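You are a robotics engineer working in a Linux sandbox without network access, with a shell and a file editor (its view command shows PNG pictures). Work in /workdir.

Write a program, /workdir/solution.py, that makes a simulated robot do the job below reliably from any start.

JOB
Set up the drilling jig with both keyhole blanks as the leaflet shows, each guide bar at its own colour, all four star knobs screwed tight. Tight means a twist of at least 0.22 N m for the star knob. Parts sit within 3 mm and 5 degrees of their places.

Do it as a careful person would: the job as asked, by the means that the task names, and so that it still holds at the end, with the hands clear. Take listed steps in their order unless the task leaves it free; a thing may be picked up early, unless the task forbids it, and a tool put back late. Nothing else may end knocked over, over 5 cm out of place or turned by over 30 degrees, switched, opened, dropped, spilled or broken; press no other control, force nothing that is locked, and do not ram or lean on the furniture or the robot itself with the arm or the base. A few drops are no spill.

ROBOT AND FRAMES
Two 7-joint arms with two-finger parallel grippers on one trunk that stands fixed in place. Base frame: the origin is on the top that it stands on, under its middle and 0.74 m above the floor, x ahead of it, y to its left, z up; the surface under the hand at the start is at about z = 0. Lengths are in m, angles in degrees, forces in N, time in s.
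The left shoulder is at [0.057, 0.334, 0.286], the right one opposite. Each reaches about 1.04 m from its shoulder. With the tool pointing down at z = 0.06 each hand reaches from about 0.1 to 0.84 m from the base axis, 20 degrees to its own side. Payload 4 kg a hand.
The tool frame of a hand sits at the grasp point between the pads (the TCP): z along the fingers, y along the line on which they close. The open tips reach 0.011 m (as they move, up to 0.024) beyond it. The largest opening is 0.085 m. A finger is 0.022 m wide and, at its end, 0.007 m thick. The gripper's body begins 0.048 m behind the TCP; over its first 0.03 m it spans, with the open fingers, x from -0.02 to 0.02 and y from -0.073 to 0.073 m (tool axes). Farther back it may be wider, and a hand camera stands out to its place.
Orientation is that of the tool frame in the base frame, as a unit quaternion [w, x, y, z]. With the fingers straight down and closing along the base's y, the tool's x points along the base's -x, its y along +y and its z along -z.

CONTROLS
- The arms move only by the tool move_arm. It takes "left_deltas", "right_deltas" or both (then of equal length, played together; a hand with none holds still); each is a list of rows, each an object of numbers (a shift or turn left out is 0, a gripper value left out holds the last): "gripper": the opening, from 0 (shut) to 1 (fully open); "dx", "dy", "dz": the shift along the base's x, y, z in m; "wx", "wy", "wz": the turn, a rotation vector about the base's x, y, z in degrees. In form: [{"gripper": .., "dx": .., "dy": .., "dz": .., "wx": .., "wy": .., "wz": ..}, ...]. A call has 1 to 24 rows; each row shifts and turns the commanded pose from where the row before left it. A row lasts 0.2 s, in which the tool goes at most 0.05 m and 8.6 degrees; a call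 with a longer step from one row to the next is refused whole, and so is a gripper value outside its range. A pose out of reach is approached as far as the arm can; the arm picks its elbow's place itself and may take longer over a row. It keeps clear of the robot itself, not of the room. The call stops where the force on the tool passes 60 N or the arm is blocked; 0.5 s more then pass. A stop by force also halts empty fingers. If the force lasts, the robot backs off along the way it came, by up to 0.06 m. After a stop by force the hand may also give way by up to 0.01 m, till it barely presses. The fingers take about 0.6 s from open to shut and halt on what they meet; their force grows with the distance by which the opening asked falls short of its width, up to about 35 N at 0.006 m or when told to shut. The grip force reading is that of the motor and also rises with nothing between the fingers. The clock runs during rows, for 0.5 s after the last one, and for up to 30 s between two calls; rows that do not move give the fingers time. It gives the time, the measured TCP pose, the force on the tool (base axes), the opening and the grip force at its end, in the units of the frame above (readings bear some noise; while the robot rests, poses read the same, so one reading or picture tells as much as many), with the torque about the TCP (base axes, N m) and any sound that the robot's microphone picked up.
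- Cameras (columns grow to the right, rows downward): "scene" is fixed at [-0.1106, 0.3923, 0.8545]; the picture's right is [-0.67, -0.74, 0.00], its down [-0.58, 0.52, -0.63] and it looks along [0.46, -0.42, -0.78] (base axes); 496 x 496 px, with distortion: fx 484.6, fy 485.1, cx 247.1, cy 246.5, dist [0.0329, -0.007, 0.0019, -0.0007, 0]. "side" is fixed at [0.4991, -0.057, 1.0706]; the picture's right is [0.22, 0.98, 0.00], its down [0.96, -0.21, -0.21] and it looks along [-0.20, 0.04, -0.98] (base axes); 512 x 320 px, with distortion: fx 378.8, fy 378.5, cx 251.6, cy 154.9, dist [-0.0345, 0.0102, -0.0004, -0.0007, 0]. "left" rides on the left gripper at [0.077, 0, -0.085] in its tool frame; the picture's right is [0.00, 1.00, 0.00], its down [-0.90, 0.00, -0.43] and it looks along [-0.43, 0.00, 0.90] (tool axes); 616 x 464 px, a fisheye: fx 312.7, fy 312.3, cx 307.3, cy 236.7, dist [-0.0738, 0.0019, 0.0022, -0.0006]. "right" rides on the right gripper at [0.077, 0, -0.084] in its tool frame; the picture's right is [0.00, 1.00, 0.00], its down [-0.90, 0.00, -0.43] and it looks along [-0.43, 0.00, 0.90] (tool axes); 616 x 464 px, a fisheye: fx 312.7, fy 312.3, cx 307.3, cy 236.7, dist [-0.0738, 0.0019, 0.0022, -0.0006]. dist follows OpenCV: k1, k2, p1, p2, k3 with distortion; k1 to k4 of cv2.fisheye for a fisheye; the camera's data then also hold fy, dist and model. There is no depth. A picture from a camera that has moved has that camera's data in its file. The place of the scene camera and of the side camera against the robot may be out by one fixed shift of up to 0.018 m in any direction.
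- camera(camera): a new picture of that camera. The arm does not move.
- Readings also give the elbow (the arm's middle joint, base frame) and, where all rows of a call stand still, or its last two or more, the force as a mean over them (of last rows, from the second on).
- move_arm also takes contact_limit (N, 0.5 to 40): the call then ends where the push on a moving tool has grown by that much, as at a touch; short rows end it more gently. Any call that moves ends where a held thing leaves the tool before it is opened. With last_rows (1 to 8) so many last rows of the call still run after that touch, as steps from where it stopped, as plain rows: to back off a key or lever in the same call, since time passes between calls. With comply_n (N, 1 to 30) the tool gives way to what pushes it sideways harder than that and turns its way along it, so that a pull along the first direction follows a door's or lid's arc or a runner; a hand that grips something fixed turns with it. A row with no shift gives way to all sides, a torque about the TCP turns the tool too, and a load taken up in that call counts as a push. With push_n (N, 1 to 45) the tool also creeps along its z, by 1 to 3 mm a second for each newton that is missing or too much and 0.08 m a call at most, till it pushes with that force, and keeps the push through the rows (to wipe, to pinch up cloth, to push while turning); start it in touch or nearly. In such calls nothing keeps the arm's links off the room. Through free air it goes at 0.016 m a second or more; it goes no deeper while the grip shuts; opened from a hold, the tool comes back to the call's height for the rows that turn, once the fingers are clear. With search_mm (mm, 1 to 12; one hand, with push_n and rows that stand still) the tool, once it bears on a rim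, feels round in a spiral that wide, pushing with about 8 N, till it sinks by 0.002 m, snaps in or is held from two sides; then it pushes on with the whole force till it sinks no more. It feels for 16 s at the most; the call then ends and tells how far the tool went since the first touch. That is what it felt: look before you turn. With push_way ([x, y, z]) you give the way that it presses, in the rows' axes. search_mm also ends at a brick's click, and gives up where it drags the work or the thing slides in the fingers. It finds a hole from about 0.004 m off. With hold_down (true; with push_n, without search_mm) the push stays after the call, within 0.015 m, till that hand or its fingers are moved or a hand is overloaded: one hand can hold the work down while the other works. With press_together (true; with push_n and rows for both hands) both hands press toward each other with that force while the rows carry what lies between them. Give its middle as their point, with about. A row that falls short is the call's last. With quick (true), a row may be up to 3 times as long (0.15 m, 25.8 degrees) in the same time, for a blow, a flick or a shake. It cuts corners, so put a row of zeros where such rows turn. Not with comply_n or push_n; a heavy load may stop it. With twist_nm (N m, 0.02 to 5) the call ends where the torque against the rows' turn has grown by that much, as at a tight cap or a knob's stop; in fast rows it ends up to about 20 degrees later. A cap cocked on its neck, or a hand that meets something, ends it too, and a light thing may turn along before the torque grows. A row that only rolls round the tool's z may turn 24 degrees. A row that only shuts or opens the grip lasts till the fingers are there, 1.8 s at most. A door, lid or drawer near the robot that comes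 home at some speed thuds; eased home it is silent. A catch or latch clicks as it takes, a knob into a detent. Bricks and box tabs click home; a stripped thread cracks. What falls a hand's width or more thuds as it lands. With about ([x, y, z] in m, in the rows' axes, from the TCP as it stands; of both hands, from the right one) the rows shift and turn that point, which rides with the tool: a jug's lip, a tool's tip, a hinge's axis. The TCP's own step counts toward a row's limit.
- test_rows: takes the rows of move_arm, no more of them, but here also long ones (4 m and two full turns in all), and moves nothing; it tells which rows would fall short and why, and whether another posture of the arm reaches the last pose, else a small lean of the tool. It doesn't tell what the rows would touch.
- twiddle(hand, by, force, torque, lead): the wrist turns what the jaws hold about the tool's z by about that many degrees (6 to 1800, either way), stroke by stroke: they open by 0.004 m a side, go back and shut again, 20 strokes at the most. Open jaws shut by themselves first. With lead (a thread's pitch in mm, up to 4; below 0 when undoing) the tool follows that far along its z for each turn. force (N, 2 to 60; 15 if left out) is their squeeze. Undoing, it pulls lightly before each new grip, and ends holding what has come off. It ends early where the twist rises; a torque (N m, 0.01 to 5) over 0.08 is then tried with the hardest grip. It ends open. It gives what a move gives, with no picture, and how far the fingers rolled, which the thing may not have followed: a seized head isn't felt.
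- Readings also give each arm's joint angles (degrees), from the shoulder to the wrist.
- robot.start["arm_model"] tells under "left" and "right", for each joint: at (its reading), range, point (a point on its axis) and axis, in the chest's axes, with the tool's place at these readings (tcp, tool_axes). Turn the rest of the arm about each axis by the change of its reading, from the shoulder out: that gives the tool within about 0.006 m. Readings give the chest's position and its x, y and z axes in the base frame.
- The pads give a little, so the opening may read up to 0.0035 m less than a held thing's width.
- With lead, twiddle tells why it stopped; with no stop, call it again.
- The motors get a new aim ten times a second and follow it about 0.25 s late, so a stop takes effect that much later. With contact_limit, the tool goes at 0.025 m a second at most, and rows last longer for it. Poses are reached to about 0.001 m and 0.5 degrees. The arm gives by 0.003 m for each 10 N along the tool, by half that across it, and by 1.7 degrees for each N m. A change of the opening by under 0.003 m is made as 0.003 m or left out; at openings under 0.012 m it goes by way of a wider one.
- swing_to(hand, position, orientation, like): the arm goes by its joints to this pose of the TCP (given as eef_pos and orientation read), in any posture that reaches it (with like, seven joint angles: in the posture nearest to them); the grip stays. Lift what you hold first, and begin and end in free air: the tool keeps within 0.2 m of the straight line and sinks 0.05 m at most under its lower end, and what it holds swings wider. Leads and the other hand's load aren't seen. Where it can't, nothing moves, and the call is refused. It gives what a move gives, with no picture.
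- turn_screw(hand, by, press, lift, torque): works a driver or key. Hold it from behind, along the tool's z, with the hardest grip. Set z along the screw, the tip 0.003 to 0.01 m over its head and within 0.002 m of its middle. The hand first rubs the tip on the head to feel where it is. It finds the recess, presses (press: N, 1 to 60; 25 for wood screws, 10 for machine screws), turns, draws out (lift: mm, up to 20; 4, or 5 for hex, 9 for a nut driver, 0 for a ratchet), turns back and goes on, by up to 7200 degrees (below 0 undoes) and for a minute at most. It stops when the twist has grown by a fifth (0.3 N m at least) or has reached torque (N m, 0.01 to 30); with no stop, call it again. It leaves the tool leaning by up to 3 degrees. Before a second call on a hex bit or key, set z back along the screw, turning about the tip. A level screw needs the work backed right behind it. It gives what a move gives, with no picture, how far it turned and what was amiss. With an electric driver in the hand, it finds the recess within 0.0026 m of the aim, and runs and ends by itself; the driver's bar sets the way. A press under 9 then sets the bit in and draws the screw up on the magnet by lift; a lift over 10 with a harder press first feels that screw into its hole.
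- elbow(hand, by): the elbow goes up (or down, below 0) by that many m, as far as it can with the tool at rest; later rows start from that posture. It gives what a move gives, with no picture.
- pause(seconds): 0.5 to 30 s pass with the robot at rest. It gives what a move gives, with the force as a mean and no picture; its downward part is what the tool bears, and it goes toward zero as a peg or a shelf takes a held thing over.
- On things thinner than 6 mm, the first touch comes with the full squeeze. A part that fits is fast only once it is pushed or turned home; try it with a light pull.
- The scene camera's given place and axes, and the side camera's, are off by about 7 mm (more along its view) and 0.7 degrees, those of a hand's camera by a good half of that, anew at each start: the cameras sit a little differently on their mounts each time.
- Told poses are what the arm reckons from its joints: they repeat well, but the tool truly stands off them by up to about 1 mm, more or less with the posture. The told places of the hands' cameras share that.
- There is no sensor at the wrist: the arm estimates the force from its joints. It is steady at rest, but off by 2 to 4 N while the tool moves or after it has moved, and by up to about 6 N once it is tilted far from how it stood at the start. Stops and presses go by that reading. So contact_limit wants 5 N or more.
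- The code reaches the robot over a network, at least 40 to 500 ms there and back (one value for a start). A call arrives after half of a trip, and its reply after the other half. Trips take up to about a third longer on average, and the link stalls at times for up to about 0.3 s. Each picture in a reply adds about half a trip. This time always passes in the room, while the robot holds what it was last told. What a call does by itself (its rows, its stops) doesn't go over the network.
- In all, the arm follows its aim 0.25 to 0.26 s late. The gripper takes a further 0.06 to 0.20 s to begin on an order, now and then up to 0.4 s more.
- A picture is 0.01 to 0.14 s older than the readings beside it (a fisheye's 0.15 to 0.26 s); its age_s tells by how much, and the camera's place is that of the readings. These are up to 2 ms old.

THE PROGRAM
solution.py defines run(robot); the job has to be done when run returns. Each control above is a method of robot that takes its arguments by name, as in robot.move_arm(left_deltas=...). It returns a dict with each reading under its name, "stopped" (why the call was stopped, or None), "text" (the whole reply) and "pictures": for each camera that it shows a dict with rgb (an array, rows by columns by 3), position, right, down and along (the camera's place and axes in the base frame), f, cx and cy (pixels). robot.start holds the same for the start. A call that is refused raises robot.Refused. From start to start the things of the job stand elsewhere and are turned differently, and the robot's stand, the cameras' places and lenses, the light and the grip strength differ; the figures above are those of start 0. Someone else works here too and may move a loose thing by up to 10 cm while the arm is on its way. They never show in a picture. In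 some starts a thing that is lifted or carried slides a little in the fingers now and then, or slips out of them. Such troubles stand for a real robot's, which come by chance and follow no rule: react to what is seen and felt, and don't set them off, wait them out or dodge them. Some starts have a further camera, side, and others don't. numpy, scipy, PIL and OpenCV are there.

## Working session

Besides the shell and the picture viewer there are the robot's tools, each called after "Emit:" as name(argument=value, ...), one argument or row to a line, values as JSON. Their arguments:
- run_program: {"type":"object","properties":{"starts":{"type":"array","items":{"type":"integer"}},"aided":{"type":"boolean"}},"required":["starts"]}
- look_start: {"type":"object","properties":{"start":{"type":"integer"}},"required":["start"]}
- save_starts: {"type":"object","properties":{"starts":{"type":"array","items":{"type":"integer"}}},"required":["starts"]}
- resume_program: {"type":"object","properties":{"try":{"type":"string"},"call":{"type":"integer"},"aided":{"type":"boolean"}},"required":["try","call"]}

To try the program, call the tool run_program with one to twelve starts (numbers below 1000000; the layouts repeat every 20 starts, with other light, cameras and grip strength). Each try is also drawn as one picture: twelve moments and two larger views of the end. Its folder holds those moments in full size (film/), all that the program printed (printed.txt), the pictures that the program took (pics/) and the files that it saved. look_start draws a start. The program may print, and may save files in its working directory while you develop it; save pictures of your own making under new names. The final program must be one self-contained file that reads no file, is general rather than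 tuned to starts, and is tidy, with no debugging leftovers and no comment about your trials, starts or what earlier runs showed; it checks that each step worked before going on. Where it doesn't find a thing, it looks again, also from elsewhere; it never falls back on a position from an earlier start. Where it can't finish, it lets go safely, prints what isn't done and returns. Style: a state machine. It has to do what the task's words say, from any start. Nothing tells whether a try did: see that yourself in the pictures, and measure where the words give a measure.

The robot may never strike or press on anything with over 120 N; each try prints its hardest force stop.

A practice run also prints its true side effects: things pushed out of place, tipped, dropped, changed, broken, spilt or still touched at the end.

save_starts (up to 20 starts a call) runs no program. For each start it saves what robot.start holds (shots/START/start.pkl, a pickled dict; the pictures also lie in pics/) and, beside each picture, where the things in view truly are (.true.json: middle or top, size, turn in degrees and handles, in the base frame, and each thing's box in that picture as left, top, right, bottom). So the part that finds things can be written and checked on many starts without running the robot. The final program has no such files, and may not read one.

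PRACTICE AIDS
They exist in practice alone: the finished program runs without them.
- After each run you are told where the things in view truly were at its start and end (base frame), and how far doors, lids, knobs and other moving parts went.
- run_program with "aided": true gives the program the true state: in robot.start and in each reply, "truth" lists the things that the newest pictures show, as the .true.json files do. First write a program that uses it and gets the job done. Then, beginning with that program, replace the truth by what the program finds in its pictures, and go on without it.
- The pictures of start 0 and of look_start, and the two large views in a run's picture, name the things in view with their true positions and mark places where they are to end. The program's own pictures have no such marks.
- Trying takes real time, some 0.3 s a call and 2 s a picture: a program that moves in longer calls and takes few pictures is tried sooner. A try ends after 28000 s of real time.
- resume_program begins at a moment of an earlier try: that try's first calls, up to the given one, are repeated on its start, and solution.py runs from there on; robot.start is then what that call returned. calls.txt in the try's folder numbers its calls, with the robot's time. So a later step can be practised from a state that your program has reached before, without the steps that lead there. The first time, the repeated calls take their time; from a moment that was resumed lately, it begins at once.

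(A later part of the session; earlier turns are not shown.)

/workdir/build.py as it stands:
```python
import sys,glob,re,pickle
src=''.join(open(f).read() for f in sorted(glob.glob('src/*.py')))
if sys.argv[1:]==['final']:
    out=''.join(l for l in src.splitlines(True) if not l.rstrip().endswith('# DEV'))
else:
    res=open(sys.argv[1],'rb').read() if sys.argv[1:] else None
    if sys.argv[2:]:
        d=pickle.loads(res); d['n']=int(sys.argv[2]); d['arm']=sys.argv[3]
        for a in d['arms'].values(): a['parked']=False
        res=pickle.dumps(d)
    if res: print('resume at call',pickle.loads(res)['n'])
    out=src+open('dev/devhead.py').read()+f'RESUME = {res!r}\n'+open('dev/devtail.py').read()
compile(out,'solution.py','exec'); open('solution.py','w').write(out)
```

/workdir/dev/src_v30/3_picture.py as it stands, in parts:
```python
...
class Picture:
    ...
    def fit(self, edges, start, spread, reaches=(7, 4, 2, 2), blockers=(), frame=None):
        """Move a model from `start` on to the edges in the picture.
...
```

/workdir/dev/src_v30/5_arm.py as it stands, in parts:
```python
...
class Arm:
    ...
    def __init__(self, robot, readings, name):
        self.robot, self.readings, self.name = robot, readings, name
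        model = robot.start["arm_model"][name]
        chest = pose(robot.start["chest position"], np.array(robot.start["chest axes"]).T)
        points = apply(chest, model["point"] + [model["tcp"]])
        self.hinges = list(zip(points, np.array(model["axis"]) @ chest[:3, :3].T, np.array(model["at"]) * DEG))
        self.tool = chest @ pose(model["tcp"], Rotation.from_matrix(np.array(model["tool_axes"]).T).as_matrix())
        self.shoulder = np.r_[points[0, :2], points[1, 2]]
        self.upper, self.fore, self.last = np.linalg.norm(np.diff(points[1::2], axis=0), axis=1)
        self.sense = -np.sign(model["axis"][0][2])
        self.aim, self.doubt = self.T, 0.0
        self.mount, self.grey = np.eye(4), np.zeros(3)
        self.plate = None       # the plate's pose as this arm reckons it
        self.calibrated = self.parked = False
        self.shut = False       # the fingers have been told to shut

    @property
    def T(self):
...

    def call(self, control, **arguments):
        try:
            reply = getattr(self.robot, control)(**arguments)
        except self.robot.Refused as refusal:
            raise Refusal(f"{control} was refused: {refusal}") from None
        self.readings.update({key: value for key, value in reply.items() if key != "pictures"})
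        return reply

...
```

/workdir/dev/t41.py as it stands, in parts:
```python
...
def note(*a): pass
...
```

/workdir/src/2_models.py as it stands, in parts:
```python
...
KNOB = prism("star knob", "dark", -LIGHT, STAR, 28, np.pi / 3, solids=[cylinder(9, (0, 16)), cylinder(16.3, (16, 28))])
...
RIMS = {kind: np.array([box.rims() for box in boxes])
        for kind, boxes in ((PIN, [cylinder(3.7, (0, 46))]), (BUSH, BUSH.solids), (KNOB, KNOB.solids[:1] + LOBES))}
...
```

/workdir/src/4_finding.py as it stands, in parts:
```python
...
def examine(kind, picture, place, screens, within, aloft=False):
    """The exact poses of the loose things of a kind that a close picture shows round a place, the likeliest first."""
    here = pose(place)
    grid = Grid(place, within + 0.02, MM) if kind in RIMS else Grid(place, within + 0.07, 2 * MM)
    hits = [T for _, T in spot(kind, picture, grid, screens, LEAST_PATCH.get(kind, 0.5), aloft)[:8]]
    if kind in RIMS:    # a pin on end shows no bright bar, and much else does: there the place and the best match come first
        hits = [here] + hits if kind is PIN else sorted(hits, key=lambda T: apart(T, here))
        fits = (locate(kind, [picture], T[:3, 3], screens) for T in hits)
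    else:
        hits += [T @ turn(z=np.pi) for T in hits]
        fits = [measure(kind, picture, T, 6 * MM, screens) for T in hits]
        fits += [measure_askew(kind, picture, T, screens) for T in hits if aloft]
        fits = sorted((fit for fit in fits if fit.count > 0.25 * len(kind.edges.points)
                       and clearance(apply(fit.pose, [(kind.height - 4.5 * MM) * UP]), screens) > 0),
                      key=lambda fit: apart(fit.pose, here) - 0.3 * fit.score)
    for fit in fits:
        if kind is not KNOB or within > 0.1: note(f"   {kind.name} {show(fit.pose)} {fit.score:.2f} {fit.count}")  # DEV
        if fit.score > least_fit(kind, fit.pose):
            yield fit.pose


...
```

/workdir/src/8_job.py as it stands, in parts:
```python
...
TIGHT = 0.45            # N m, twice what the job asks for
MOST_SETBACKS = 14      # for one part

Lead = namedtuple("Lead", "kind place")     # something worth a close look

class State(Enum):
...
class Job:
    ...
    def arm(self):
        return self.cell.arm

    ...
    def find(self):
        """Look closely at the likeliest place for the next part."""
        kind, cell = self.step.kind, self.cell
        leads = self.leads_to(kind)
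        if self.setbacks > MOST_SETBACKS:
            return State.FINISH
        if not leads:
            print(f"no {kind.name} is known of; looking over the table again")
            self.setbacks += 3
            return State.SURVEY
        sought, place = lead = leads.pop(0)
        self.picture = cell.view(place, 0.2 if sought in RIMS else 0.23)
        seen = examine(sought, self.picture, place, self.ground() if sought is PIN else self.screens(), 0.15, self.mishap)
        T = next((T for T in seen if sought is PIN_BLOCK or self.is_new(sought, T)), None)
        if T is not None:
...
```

View /tmp/a.png

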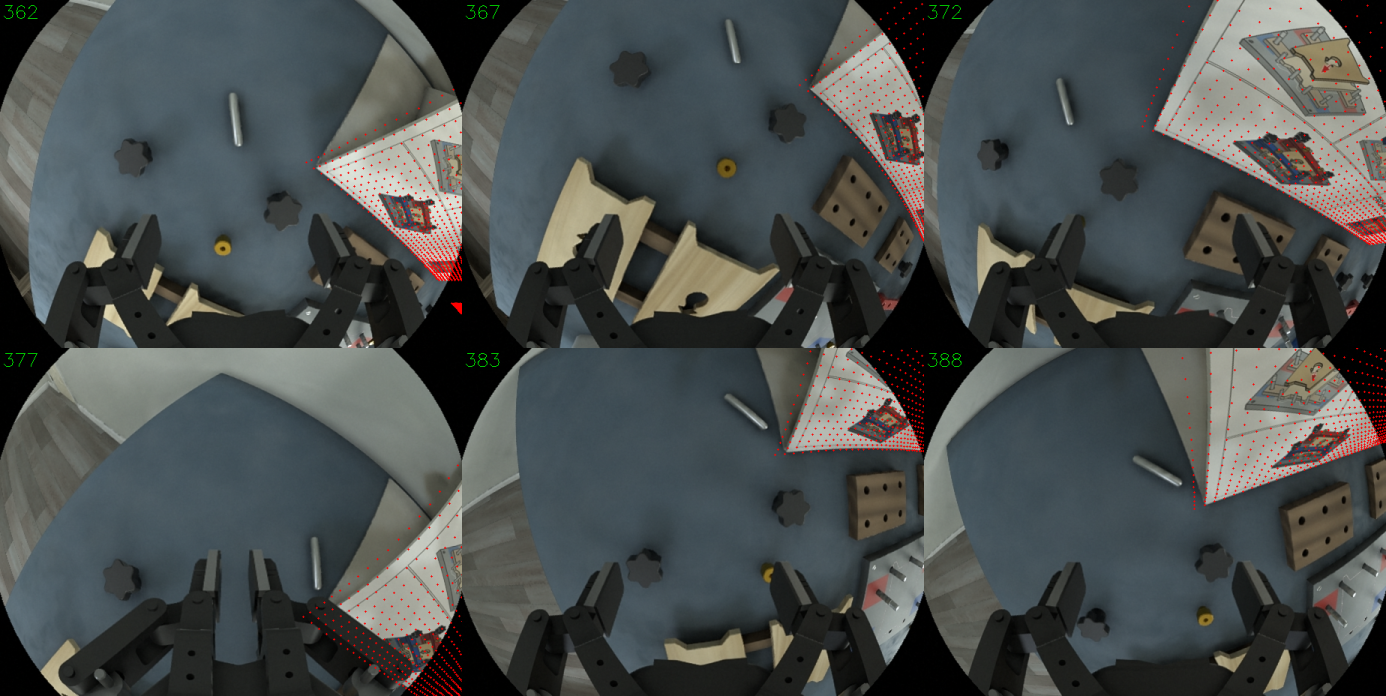

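```bash
cd /workdir; python3 - <<'E'
import sys; sys.path.insert(0,'dev'); from sub import sub
sub('5','''        self.shut = False       # the fingers have been told to shut
''','''        self.shut = False       # the fingers have been told to shut
        self.calls = 0
''')
sub('5','''    def call(self, control, **arguments):
        try:
''','''    def call(self, control, **arguments):
        self.calls += 1
        try:
''')
sub('8','''MOST_SETBACKS = 14      # for one part
''','''MOST_SETBACKS = 14      # for one part
MOST_CALLS = 1330       # after so many calls to the robot no further part is sought
''')
sub('8','''        if self.setbacks > MOST_SETBACKS:
            return State.FINISH
        if not leads:''','''        if self.setbacks > MOST_SETBACKS or sum(arm.calls for arm in cell.arms) > MOST_CALLS:
            return State.FINISH
        if not leads:''')
sub('4','''        if kind is not KNOB or within > 0.1: note(''','''        if (kind is not KNOB or within > 0.1) and fit.score > 0.55 and (kind in RIMS or fit is fits[0]): note(''')
E
python3 build.py; python3 -c "import solution"
```

```text
(no output)
```

Emit:
run_program(
  starts=[107,106,103,114,102,117,110,112,113,115,116,118],
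)

```text
start 107: the program ran to its end; ended at 2496 s after 803 calls; force stops 0; side effects: none; picture: runs/033_start107/film.png
truly, at the start (base frame, m): locating pin middle [0.462, 0.011, 0.028], turned -90.0 degrees; locating pin middle [0.462, -0.025, 0.028], turned -90.0 degrees; locating pin middle [0.462, -0.061, 0.028], turned -90.0 degrees; locating pin middle [0.498, 0.011, 0.028], turned -90.0 degrees; locating pin middle [0.498, -0.025, 0.028], turned -90.0 degrees; locating pin middle [0.498, -0.061, 0.028], turned -90.0 degrees; backing strip middle [0.071, -0.231, 0.005], turned -179.0 degrees; keyhole blank middle [0.3, 0.083, 0.023], turned -90.0 degrees; blue guide bar middle [0.333, -0.345, 0.014], turned -91.0 degrees; drill bush middle [0.409, 0.054, 0.011], turned -124.0 degrees; drill bush middle [0.379, -0.462, 0.011], turned -28.0 degrees; backing strip middle [0.238, -0.384, 0.005], turned -72.0 degrees; keyhole blank middle [0.3, 0.207, 0.023], turned 90.0 degrees; red guide bar middle [0.391, -0.331, 0.014], turned -90.0 degrees; drill bush middle [0.514, -0.252, 0.008], turned -1.0 degrees; drill bush middle [0.177, -0.089, 0.011], turned 72.0 degrees
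truly, at the end (base frame, m): locating pin middle [0.244, -0.155, 0.028], turned -105.0 degrees; locating pin middle [0.386, -0.167, 0.028], turned -76.0 degrees; locating pin middle [0.242, -0.11, 0.028], turned -75.0 degrees; backing strip middle [0.362, -0.11, 0.023], turned 90.0 degrees; keyhole blank middle [0.316, -0.11, 0.033], turned -90.0 degrees; blue guide bar middle [0.267, -0.11, 0.042], turned -90.0 degrees; drill bush middle [0.267, -0.073, 0.058], turned -123.0 degrees; drill bush middle [0.267, -0.148, 0.058], turned 39.0 degrees; backing strip middle [0.267, -0.109, 0.023], turned -90.0 degrees; keyhole blank middle [0.315, -0.11, 0.042], turned -90.0 degrees; red guide bar middle [0.362, -0.11, 0.042], turned -90.0 degrees; drill bush middle [0.362, -0.155, 0.058], turned -105.0 degrees; drill bush middle [0.362, -0.065, 0.058], turned 89.0 degrees; star knob middle [0.361, -0.028, 0.071], turned 101.0 degrees; star knob middle [0.267, -0.028, 0.071], turned 56.0 degrees; star knob middle [0.361, -0.192, 0.071], turned -101.0 degrees
left 0 cpu 567

start 106: the program ran to its end; ended at 2947 s after 831 calls; force stops 0; side effects: none; picture: runs/033_start106/film.png
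truly, at the start (base frame, m): locating pin middle [0.405, 0.105, 0.028], turned -135.0 degrees; locating pin middle [0.38, 0.08, 0.028], turned -135.0 degrees; locating pin middle [0.354, 0.054, 0.028], turned -135.0 degrees; locating pin middle [0.431, 0.08, 0.028], turned -135.0 degrees; locating pin middle [0.405, 0.054, 0.028], turned -135.0 degrees; locating pin middle [0.38, 0.029, 0.028], turned -135.0 degrees; backing strip middle [-0.052, 0.198, 0.005], turned -164.0 degrees; keyhole blank middle [0.342, 0.271, 0.023], turned -135.0 degrees; blue guide bar middle [0.052, -0.094, 0.014], turned -137.0 degrees; drill bush middle [0.387, 0.161, 0.011], turned -12.0 degrees; drill bush middle [0.181, -0.165, 0.011], turned 158.0 degrees; backing strip middle [-0.014, 0.098, 0.005], turned -137.0 degrees; keyhole blank middle [0.429, 0.358, 0.023], turned 45.0 degrees; red guide bar middle [0.11, -0.115, 0.014], turned -142.0 degrees; drill bush middle [0.496, 0.119, 0.011], turned -71.0 degrees; drill bush middle [0.351, 0.018, 0.011], turned 152.0 degrees
truly, at the end (base frame, m): locating pin middle [0.164, 0.175, 0.028], turned -105.0 degrees; locating pin middle [0.225, 0.033, 0.028], turned -150.0 degrees; locating pin middle [0.306, 0.114, 0.028], turned -105.0 degrees; locating pin middle [0.266, 0.074, 0.028], turned -150.0 degrees; locating pin middle [0.198, 0.206, 0.028], turned -106.0 degrees; locating pin middle [0.134, 0.142, 0.028], turned -105.0 degrees; backing strip middle [0.248, 0.091, 0.023], turned 45.0 degrees; keyhole blank middle [0.217, 0.123, 0.042], turned -135.0 degrees; blue guide bar middle [0.182, 0.159, 0.042], turned -135.0 degrees; drill bush middle [0.281, 0.124, 0.058], turned -20.0 degrees; drill bush middle [0.155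, 0.133, 0.058], turned -99.0 degrees; backing strip middle [0.182, 0.158, 0.023], turned -135.0 degrees; keyhole blank middle [0.215, 0.124, 0.033], turned -135.0 degrees; red guide bar middle [0.249, 0.092, 0.042], turned -135.0 degrees; drill bush middle [0.208, 0.186, 0.058], turned -32.0 degrees; drill bush middle [0.217, 0.06, 0.058], turned 134.0 degrees
left 0 cpu 539

start 103: the program ran to its end; ended at 2604 s after 710 calls; force stops 0; side effects: none; picture: runs/033_start103/film.png
truly, at the start (base frame, m): locating pin middle [0.462, 0.211, 0.028], turned -90.0 degrees; locating pin middle [0.462, 0.175, 0.028], turned -90.0 degrees; locating pin middle [0.462, 0.139, 0.028], turned -90.0 degrees; locating pin middle [0.498, 0.211, 0.028], turned -90.0 degrees; locating pin middle [0.498, 0.175, 0.028], turned -90.0 degrees; locating pin middle [0.498, 0.139, 0.028], turned -90.0 degrees; backing strip middle [0.149, -0.174, 0.005], turned -101.0 degrees; keyhole blank middle [0.3, 0.283, 0.023], turned -90.0 degrees; blue guide bar middle [0.337, -0.148, 0.014], turned -92.0 degrees; drill bush middle [0.439, 0.111, 0.008], turned 91.0 degrees; drill bush middle [0.504, -0.15, 0.011], turned 16.0 degrees; backing strip middle [0.23, -0.176, 0.005], turned -96.0 degrees; keyhole blank middle [0.3, 0.407, 0.023], turned 90.0 degrees; red guide bar middle [0.397, -0.163, 0.014], turned -92.0 degrees; drill bush middle [0.44, -0.055, 0.011], turned -69.0 degrees; drill bush middle [0.439, -0.134, 0.011], turned 101.0 degrees
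truly, at the end (base frame, m): locating pin middle [0.241, 0.09, 0.028], turned -119.0 degrees; locating pin middle [0.244, 0.045, 0.028], turned -119.0 degrees; locating pin middle [0.386, 0.148, 0.028], turned -30.0 degrees; locating pin middle [0.386, 0.09, 0.028], turned -105.0 degrees; locating pin middle [0.386, 0.033, 0.028], turned -120.0 degrees; locating pin middle [0.244, 0.135, 0.028], turned -120.0 degrees; backing strip middle [0.267, 0.091, 0.023], turned -90.0 degrees; keyhole blank middle [0.315, 0.09, 0.033], turned -90.0 degrees; blue guide bar middle [0.268, 0.091, 0.042], turned -90.0 degrees; drill bush middle [0.362, 0.134, 0.058], turned -104.0 degrees; drill bush middle [0.268, 0.054, 0.058], turned 15.0 degrees; backing strip middle [0.362, 0.09, 0.023], turned -90.0 degrees; keyhole blank middle [0.316, 0.089, 0.042], turned -90.0 degrees; red guide bar middle [0.362, 0.089, 0.042], turned -90.0 degrees; drill bush middle [0.362, 0.044, 0.058], turned -62.0 degrees; drill bush middle [0.268, 0.127, 0.058], turned 103.0 degrees
left 0 cpu 518

start 114: the program ran to its end; ended at 2565 s after 745 calls; force stops 0; side effects: none; picture: runs/033_start114/film.png
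truly, at the start (base frame, m): locating pin middle [0.462, 0.211, 0.028], turned -90.0 degrees; locating pin middle [0.462, 0.175, 0.028], turned -90.0 degrees; locating pin middle [0.462, 0.139, 0.028], turned -90.0 degrees; locating pin middle [0.498, 0.211, 0.028], turned -90.0 degrees; locating pin middle [0.498, 0.175, 0.028], turned -90.0 degrees; locating pin middle [0.498, 0.139, 0.028], turned -90.0 degrees; backing strip middle [0.141, -0.192, 0.005], turned 34.0 degrees; keyhole blank middle [0.3, 0.283, 0.023], turned -90.0 degrees; blue guide bar middle [0.342, -0.15, 0.014], turned -90.0 degrees; drill bush middle [0.137, 0.056, 0.011], turned -47.0 degrees; drill bush middle [0.342, -0.029, 0.011], turned -146.0 degrees; backing strip middle [0.269, -0.172, 0.005], turned -93.0 degrees; keyhole blank middle [0.3, 0.407, 0.023], turned 90.0 degrees; red guide bar middle [0.399, -0.157, 0.014], turned -83.0 degrees; drill bush middle [0.424, 0.268, 0.011], turned 17.0 degrees; drill bush middle [0.276, 0.229, 0.008], turned 3.0 degrees
truly, at the end (base frame, m): locating pin middle [0.242, 0.09, 0.028], turned -119.0 degrees; locating pin middle [0.244, 0.045, 0.028], turned -119.0 degrees; locating pin middle [0.386, 0.033, 0.028], turned -105.0 degrees; locating pin middle [0.386, 0.147, 0.028], turned -30.0 degrees; locating pin middle [0.386, 0.09, 0.028], turned -104.0 degrees; locating pin middle [0.244, 0.135, 0.028], turned -119.0 degrees; backing strip middle [0.267, 0.09, 0.023], turned 90.0 degrees; keyhole blank middle [0.315, 0.09, 0.033], turned -91.0 degrees; blue guide bar middle [0.267, 0.09, 0.042], turned -90.0 degrees; drill bush middle [0.268, 0.128, 0.058], turned -25.0 degrees; drill bush middle [0.361, 0.046, 0.058], turned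 -139.0 degrees; backing strip middle [0.361, 0.09, 0.023], turned -90.0 degrees; keyhole blank middle [0.317, 0.091, 0.042], turned -91.0 degrees; red guide bar middle [0.361, 0.091, 0.042], turned -90.0 degrees; drill bush middle [0.268, 0.054, 0.058], turned 23.0 degrees; drill bush middle [0.361, 0.137, 0.058], turned -14.0 degrees
left 0 cpu 534

start 102: the simulator could not run this start; take another

start 117: the program ran to its end; ended at 2425 s after 750 calls; force stops 0; side effects: none; picture: runs/033_start117/film.png
truly, at the start (base frame, m): locating pin middle [0.462, 0.111, 0.028], turned -90.0 degrees; locating pin middle [0.462, 0.075, 0.028], turned -90.0 degrees; locating pin middle [0.462, 0.039, 0.028], turned -90.0 degrees; locating pin middle [0.498, 0.111, 0.028], turned -90.0 degrees; locating pin middle [0.498, 0.075, 0.028], turned -90.0 degrees; locating pin middle [0.498, 0.039, 0.028], turned -90.0 degrees; backing strip middle [0.22, -0.25, 0.005], turned -90.0 degrees; keyhole blank middle [0.3, 0.183, 0.023], turned -90.0 degrees; blue guide bar middle [0.315, -0.279, 0.014], turned -107.0 degrees; drill bush middle [0.368, 0.11, 0.011], turned -97.0 degrees; drill bush middle [0.497, -0.273, 0.011], turned -103.0 degrees; backing strip middle [0.067, -0.167, 0.005], turned 52.0 degrees; keyhole blank middle [0.3, 0.307, 0.023], turned 90.0 degrees; red guide bar middle [0.418, -0.29, 0.014], turned -68.0 degrees; drill bush middle [0.178, -0.156, 0.011], turned 169.0 degrees; drill bush middle [0.465, -0.016, 0.011], turned -28.0 degrees
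truly, at the end (base frame, m): locating pin middle [0.244, -0.055, 0.028], turned -91.0 degrees; locating pin middle [0.244, 0.035, 0.028], turned -75.0 degrees; locating pin middle [0.242, -0.01, 0.028], turned -76.0 degrees; backing strip middle [0.362, -0.011, 0.023], turned -90.0 degrees; keyhole blank middle [0.316, -0.01, 0.033], turned -90.0 degrees; blue guide bar middle [0.267, -0.01, 0.042], turned -90.0 degrees; drill bush middle [0.267, 0.027, 0.058], turned 90.0 degrees; drill bush middle [0.267, -0.047, 0.058], turned -59.0 degrees; backing strip middle [0.267, -0.011, 0.023], turned 90.0 degrees; keyhole blank middle [0.316, -0.011, 0.042], turned -90.0 degrees; red guide bar middle [0.362, -0.01, 0.042], turned -90.0 degrees; drill bush middle [0.362, 0.035, 0.058], turned -160.0 degrees; drill bush middle [0.362, -0.056, 0.058], turned -42.0 degrees; star knob middle [0.361, 0.072, 0.071], turned 174.0 degrees; star knob middle [0.267, 0.072, 0.071], turned 69.0 degrees; star knob middle [0.361, -0.092, 0.071], turned -72.0 degrees
left 0 cpu 509

start 110: the program ran to its end; ended at 2339 s after 689 calls; force stops 0; side effects: none; picture: runs/033_start110/film.png
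truly, at the start (base frame, m): locating pin middle [0.462, 0.211, 0.028], turned -90.0 degrees; locating pin middle [0.462, 0.175, 0.028], turned -90.0 degrees; locating pin middle [0.462, 0.139, 0.028], turned -90.0 degrees; locating pin middle [0.498, 0.211, 0.028], turned -90.0 degrees; locating pin middle [0.498, 0.175, 0.028], turned -90.0 degrees; locating pin middle [0.498, 0.139, 0.028], turned -90.0 degrees; backing strip middle [0.066, -0.147, 0.005], turned -128.0 degrees; keyhole blank middle [0.3, 0.283, 0.023], turned -90.0 degrees; blue guide bar middle [0.342, -0.15, 0.014], turned -90.0 degrees; drill bush middle [0.409, -0.321, 0.011], turned 175.0 degrees; drill bush middle [0.189, 0.16, 0.011], turned -145.0 degrees; backing strip middle [0.243, -0.173, 0.005], turned -65.0 degrees; keyhole blank middle [0.3, 0.407, 0.023], turned 90.0 degrees; red guide bar middle [0.398, -0.185, 0.014], turned -80.0 degrees; drill bush middle [0.333, -0.028, 0.011], turned -146.0 degrees; drill bush middle [0.427, 0.194, 0.011], turned 173.0 degrees
truly, at the end (base frame, m): locating pin middle [0.244, 0.046, 0.028], turned -104.0 degrees; locating pin middle [0.386, 0.033, 0.028], turned -105.0 degrees; locating pin middle [0.386, 0.09, 0.028], turned -105.0 degrees; locating pin middle [0.386, 0.148, 0.028], turned -30.0 degrees; locating pin middle [0.244, 0.135, 0.028], turned -120.0 degrees; locating pin middle [0.241, 0.09, 0.028], turned -120.0 degrees; backing strip middle [0.267, 0.091, 0.023], turned -90.0 degrees; keyhole blank middle [0.314, 0.09, 0.033], turned -90.0 degrees; blue guide bar middle [0.267, 0.09, 0.042], turned -90.0 degrees; drill bush middle [0.267, 0.053, 0.058], turned -123.0 degrees; drill bush middle [0.362, 0.046, 0.058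], turned -165.0 degrees; backing strip middle [0.361, 0.09, 0.023], turned -90.0 degrees; keyhole blank middle [0.316, 0.09, 0.042], turned -90.0 degrees; red guide bar middle [0.362, 0.091, 0.042], turned -90.0 degrees; drill bush middle [0.267, 0.127, 0.058], turned -130.0 degrees; drill bush middle [0.362, 0.135, 0.058], turned 165.0 degrees
left 0 cpu 509

start 112: the program ran to its end; ended at 3190 s after 1206 calls; force stops 0; side effects: none; picture: runs/033_start112/film.png
truly, at the start (base frame, m): locating pin middle [0.412, 0.061, 0.028], turned -90.0 degrees; locating pin middle [0.412, 0.025, 0.028], turned -90.0 degrees; locating pin middle [0.412, -0.011, 0.028], turned -90.0 degrees; locating pin middle [0.448, 0.061, 0.028], turned -90.0 degrees; locating pin middle [0.448, 0.025, 0.028], turned -90.0 degrees; locating pin middle [0.448, -0.011, 0.028], turned -90.0 degrees; backing strip middle [0.415, -0.331, 0.005], turned -80.0 degrees; keyhole blank middle [0.25, 0.133, 0.023], turned -90.0 degrees; blue guide bar middle [0.293, -0.3, 0.014], turned -87.0 degrees; drill bush middle [0.376, 0.023, 0.011], turned 126.0 degrees; drill bush middle [0.191, -0.267, 0.011], turned 29.0 degrees; backing strip middle [0.097, -0.096, 0.005], turned 97.0 degrees; keyhole blank middle [0.25, 0.257, 0.023], turned 90.0 degrees; red guide bar middle [0.339, -0.301, 0.014], turned -91.0 degrees; drill bush middle [0.383, -0.022, 0.011], turned 60.0 degrees; drill bush middle [0.375, 0.127, 0.011], turned -64.0 degrees
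truly, at the end (base frame, m): locating pin middle [0.191, -0.06, 0.028], turned -78.0 degrees; locating pin middle [0.336, -0.118, 0.028], turned -81.0 degrees; locating pin middle [0.336, -0.003, 0.028], turned -90.0 degrees; locating pin middle [0.336, -0.06, 0.028], turned -99.0 degrees; locating pin middle [0.194, -0.014, 0.028], turned -57.0 degrees; locating pin middle [0.194, -0.105, 0.028], turned -75.0 degrees; backing strip middle [0.217, -0.059, 0.023], turned -90.0 degrees; keyhole blank middle [0.266, -0.061, 0.033], turned -90.0 degrees; blue guide bar middle [0.277, 0.03, 0.044], turned -77.0 degrees; drill bush middle [0.312, -0.106, 0.058], turned 106.0 degrees; drill bush middle [0.115, -0.057, 0.008], turned 90.0 degrees; backing strip middle [0.312, -0.061, 0.023], turned 90.0 degrees; keyhole blank middle [0.263, -0.06, 0.042], turned -91.0 degrees; red guide bar middle [0.311, -0.06, 0.043], turned -90.0 degrees; drill bush middle [0.311, -0.015, 0.058], turned 54.0 degrees; drill bush middle [0.217, -0.099, 0.058], turned -166.0 degrees
left 5 cpu 991

start 113: the simulator could not run this start; take another

start 115: the program ran to its end; ended at 2668 s after 842 calls; force stops 0; side effects: none; picture: runs/033_start115/film.png
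truly, at the start (base frame, m): locating pin middle [0.462, 0.111, 0.028], turned -90.0 degrees; locating pin middle [0.462, 0.075, 0.028], turned -90.0 degrees; locating pin middle [0.462, 0.039, 0.028], turned -90.0 degrees; locating pin middle [0.498, 0.111, 0.028], turned -90.0 degrees; locating pin middle [0.498, 0.075, 0.028], turned -90.0 degrees; locating pin middle [0.498, 0.039, 0.028], turned -90.0 degrees; backing strip middle [0.179, -0.268, 0.005], turned 82.0 degrees; keyhole blank middle [0.3, 0.183, 0.023], turned -90.0 degrees; blue guide bar middle [0.337, -0.268, 0.014], turned -96.0 degrees; drill bush middle [0.165, 0.086, 0.011], turned -65.0 degrees; drill bush middle [0.416, -0.176, 0.011], turned -55.0 degrees; backing strip middle [0.272, -0.239, 0.005], turned -97.0 degrees; keyhole blank middle [0.3, 0.307, 0.023], turned 90.0 degrees; red guide bar middle [0.394, -0.308, 0.014], turned 91.0 degrees; drill bush middle [0.493, -0.002, 0.011], turned 111.0 degrees; drill bush middle [0.465, -0.349, 0.011], turned 176.0 degrees
truly, at the end (base frame, m): locating pin middle [0.386, -0.067, 0.028], turned -75.0 degrees; locating pin middle [0.386, -0.01, 0.028], turned -91.0 degrees; locating pin middle [0.386, 0.047, 0.028], turned -119.0 degrees; locating pin middle [0.244, 0.035, 0.028], turned -76.0 degrees; locating pin middle [0.244, -0.055, 0.028], turned -75.0 degrees; locating pin middle [0.243, -0.01, 0.028], turned -75.0 degrees; backing strip middle [0.267, -0.011, 0.023], turned 90.0 degrees; keyhole blank middle [0.316, -0.01, 0.033], turned -91.0 degrees; blue guide bar middle [0.267, -0.01, 0.042], turned -90.0 degrees; drill bush middle [0.267, 0.028, 0.058], turned -79.0 degrees; drill bush middle [0.362, -0.055, 0.058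], turned -58.0 degrees; backing strip middle [0.361, -0.011, 0.023], turned -90.0 degrees; keyhole blank middle [0.316, -0.009, 0.042], turned -90.0 degrees; red guide bar middle [0.362, -0.01, 0.042], turned 90.0 degrees; drill bush middle [0.362, 0.035, 0.058], turned 112.0 degrees; drill bush middle [0.267, -0.047, 0.058], turned -125.0 degrees
left 0 cpu 594

start 116: the program ran to its end; ended at 2392 s after 794 calls; force stops 0; side effects: none; picture: runs/033_start116/film.png
truly, at the start (base frame, m): locating pin middle [0.412, 0.161, 0.028], turned -90.0 degrees; locating pin middle [0.412, 0.125, 0.028], turned -90.0 degrees; locating pin middle [0.412, 0.089, 0.028], turned -90.0 degrees; locating pin middle [0.448, 0.161, 0.028], turned -90.0 degrees; locating pin middle [0.448, 0.125, 0.028], turned -90.0 degrees; locating pin middle [0.448, 0.089, 0.028], turned -90.0 degrees; backing strip middle [0.112, -0.175, 0.005], turned 140.0 degrees; keyhole blank middle [0.25, 0.233, 0.023], turned -90.0 degrees; blue guide bar middle [0.28, -0.223, 0.014], turned -86.0 degrees; drill bush middle [0.428, -0.082, 0.011], turned -9.0 degrees; drill bush middle [0.378, 0.119, 0.011], turned 126.0 degrees; backing strip middle [0.232, -0.2, 0.005], turned -90.0 degrees; keyhole blank middle [0.25, 0.357, 0.023], turned 90.0 degrees; red guide bar middle [0.343, -0.198, 0.014], turned -83.0 degrees; drill bush middle [0.368, 0.173, 0.011], turned -118.0 degrees; drill bush middle [0.441, 0.04, 0.011], turned -34.0 degrees
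truly, at the end (base frame, m): locating pin middle [0.194, -0.004, 0.028], turned -165.0 degrees; locating pin middle [0.336, -0.018, 0.028], turned -101.0 degrees; locating pin middle [0.336, 0.097, 0.028], turned -104.0 degrees; locating pin middle [0.337, 0.04, 0.028], turned -117.0 degrees; locating pin middle [0.194, 0.086, 0.028], turned -99.0 degrees; locating pin middle [0.192, 0.04, 0.028], turned -120.0 degrees; backing strip middle [0.217, 0.039, 0.023], turned 90.0 degrees; keyhole blank middle [0.267, 0.04, 0.033], turned -91.0 degrees; blue guide bar middle [0.218, 0.04, 0.043], turned -90.0 degrees; drill bush middle [0.428, -0.082, 0.011], turned -9.0 degrees; drill bush middle [0.312, 0.084, 0.058], turned 162.0 degrees; backing strip middle [0.311, 0.039, 0.023], turned -90.0 degrees; keyhole blank middle [0.267, 0.039, 0.042], turned -92.0 degrees; red guide bar middle [0.312, 0.039, 0.043], turned -90.0 degrees; drill bush middle [0.368, 0.17, 0.011], turned -111.0 degrees; drill bush middle [0.441, 0.04, 0.011], turned -34.0 degrees
left 8 cpu 526

start 118: the simulator could not run this start; take another
```

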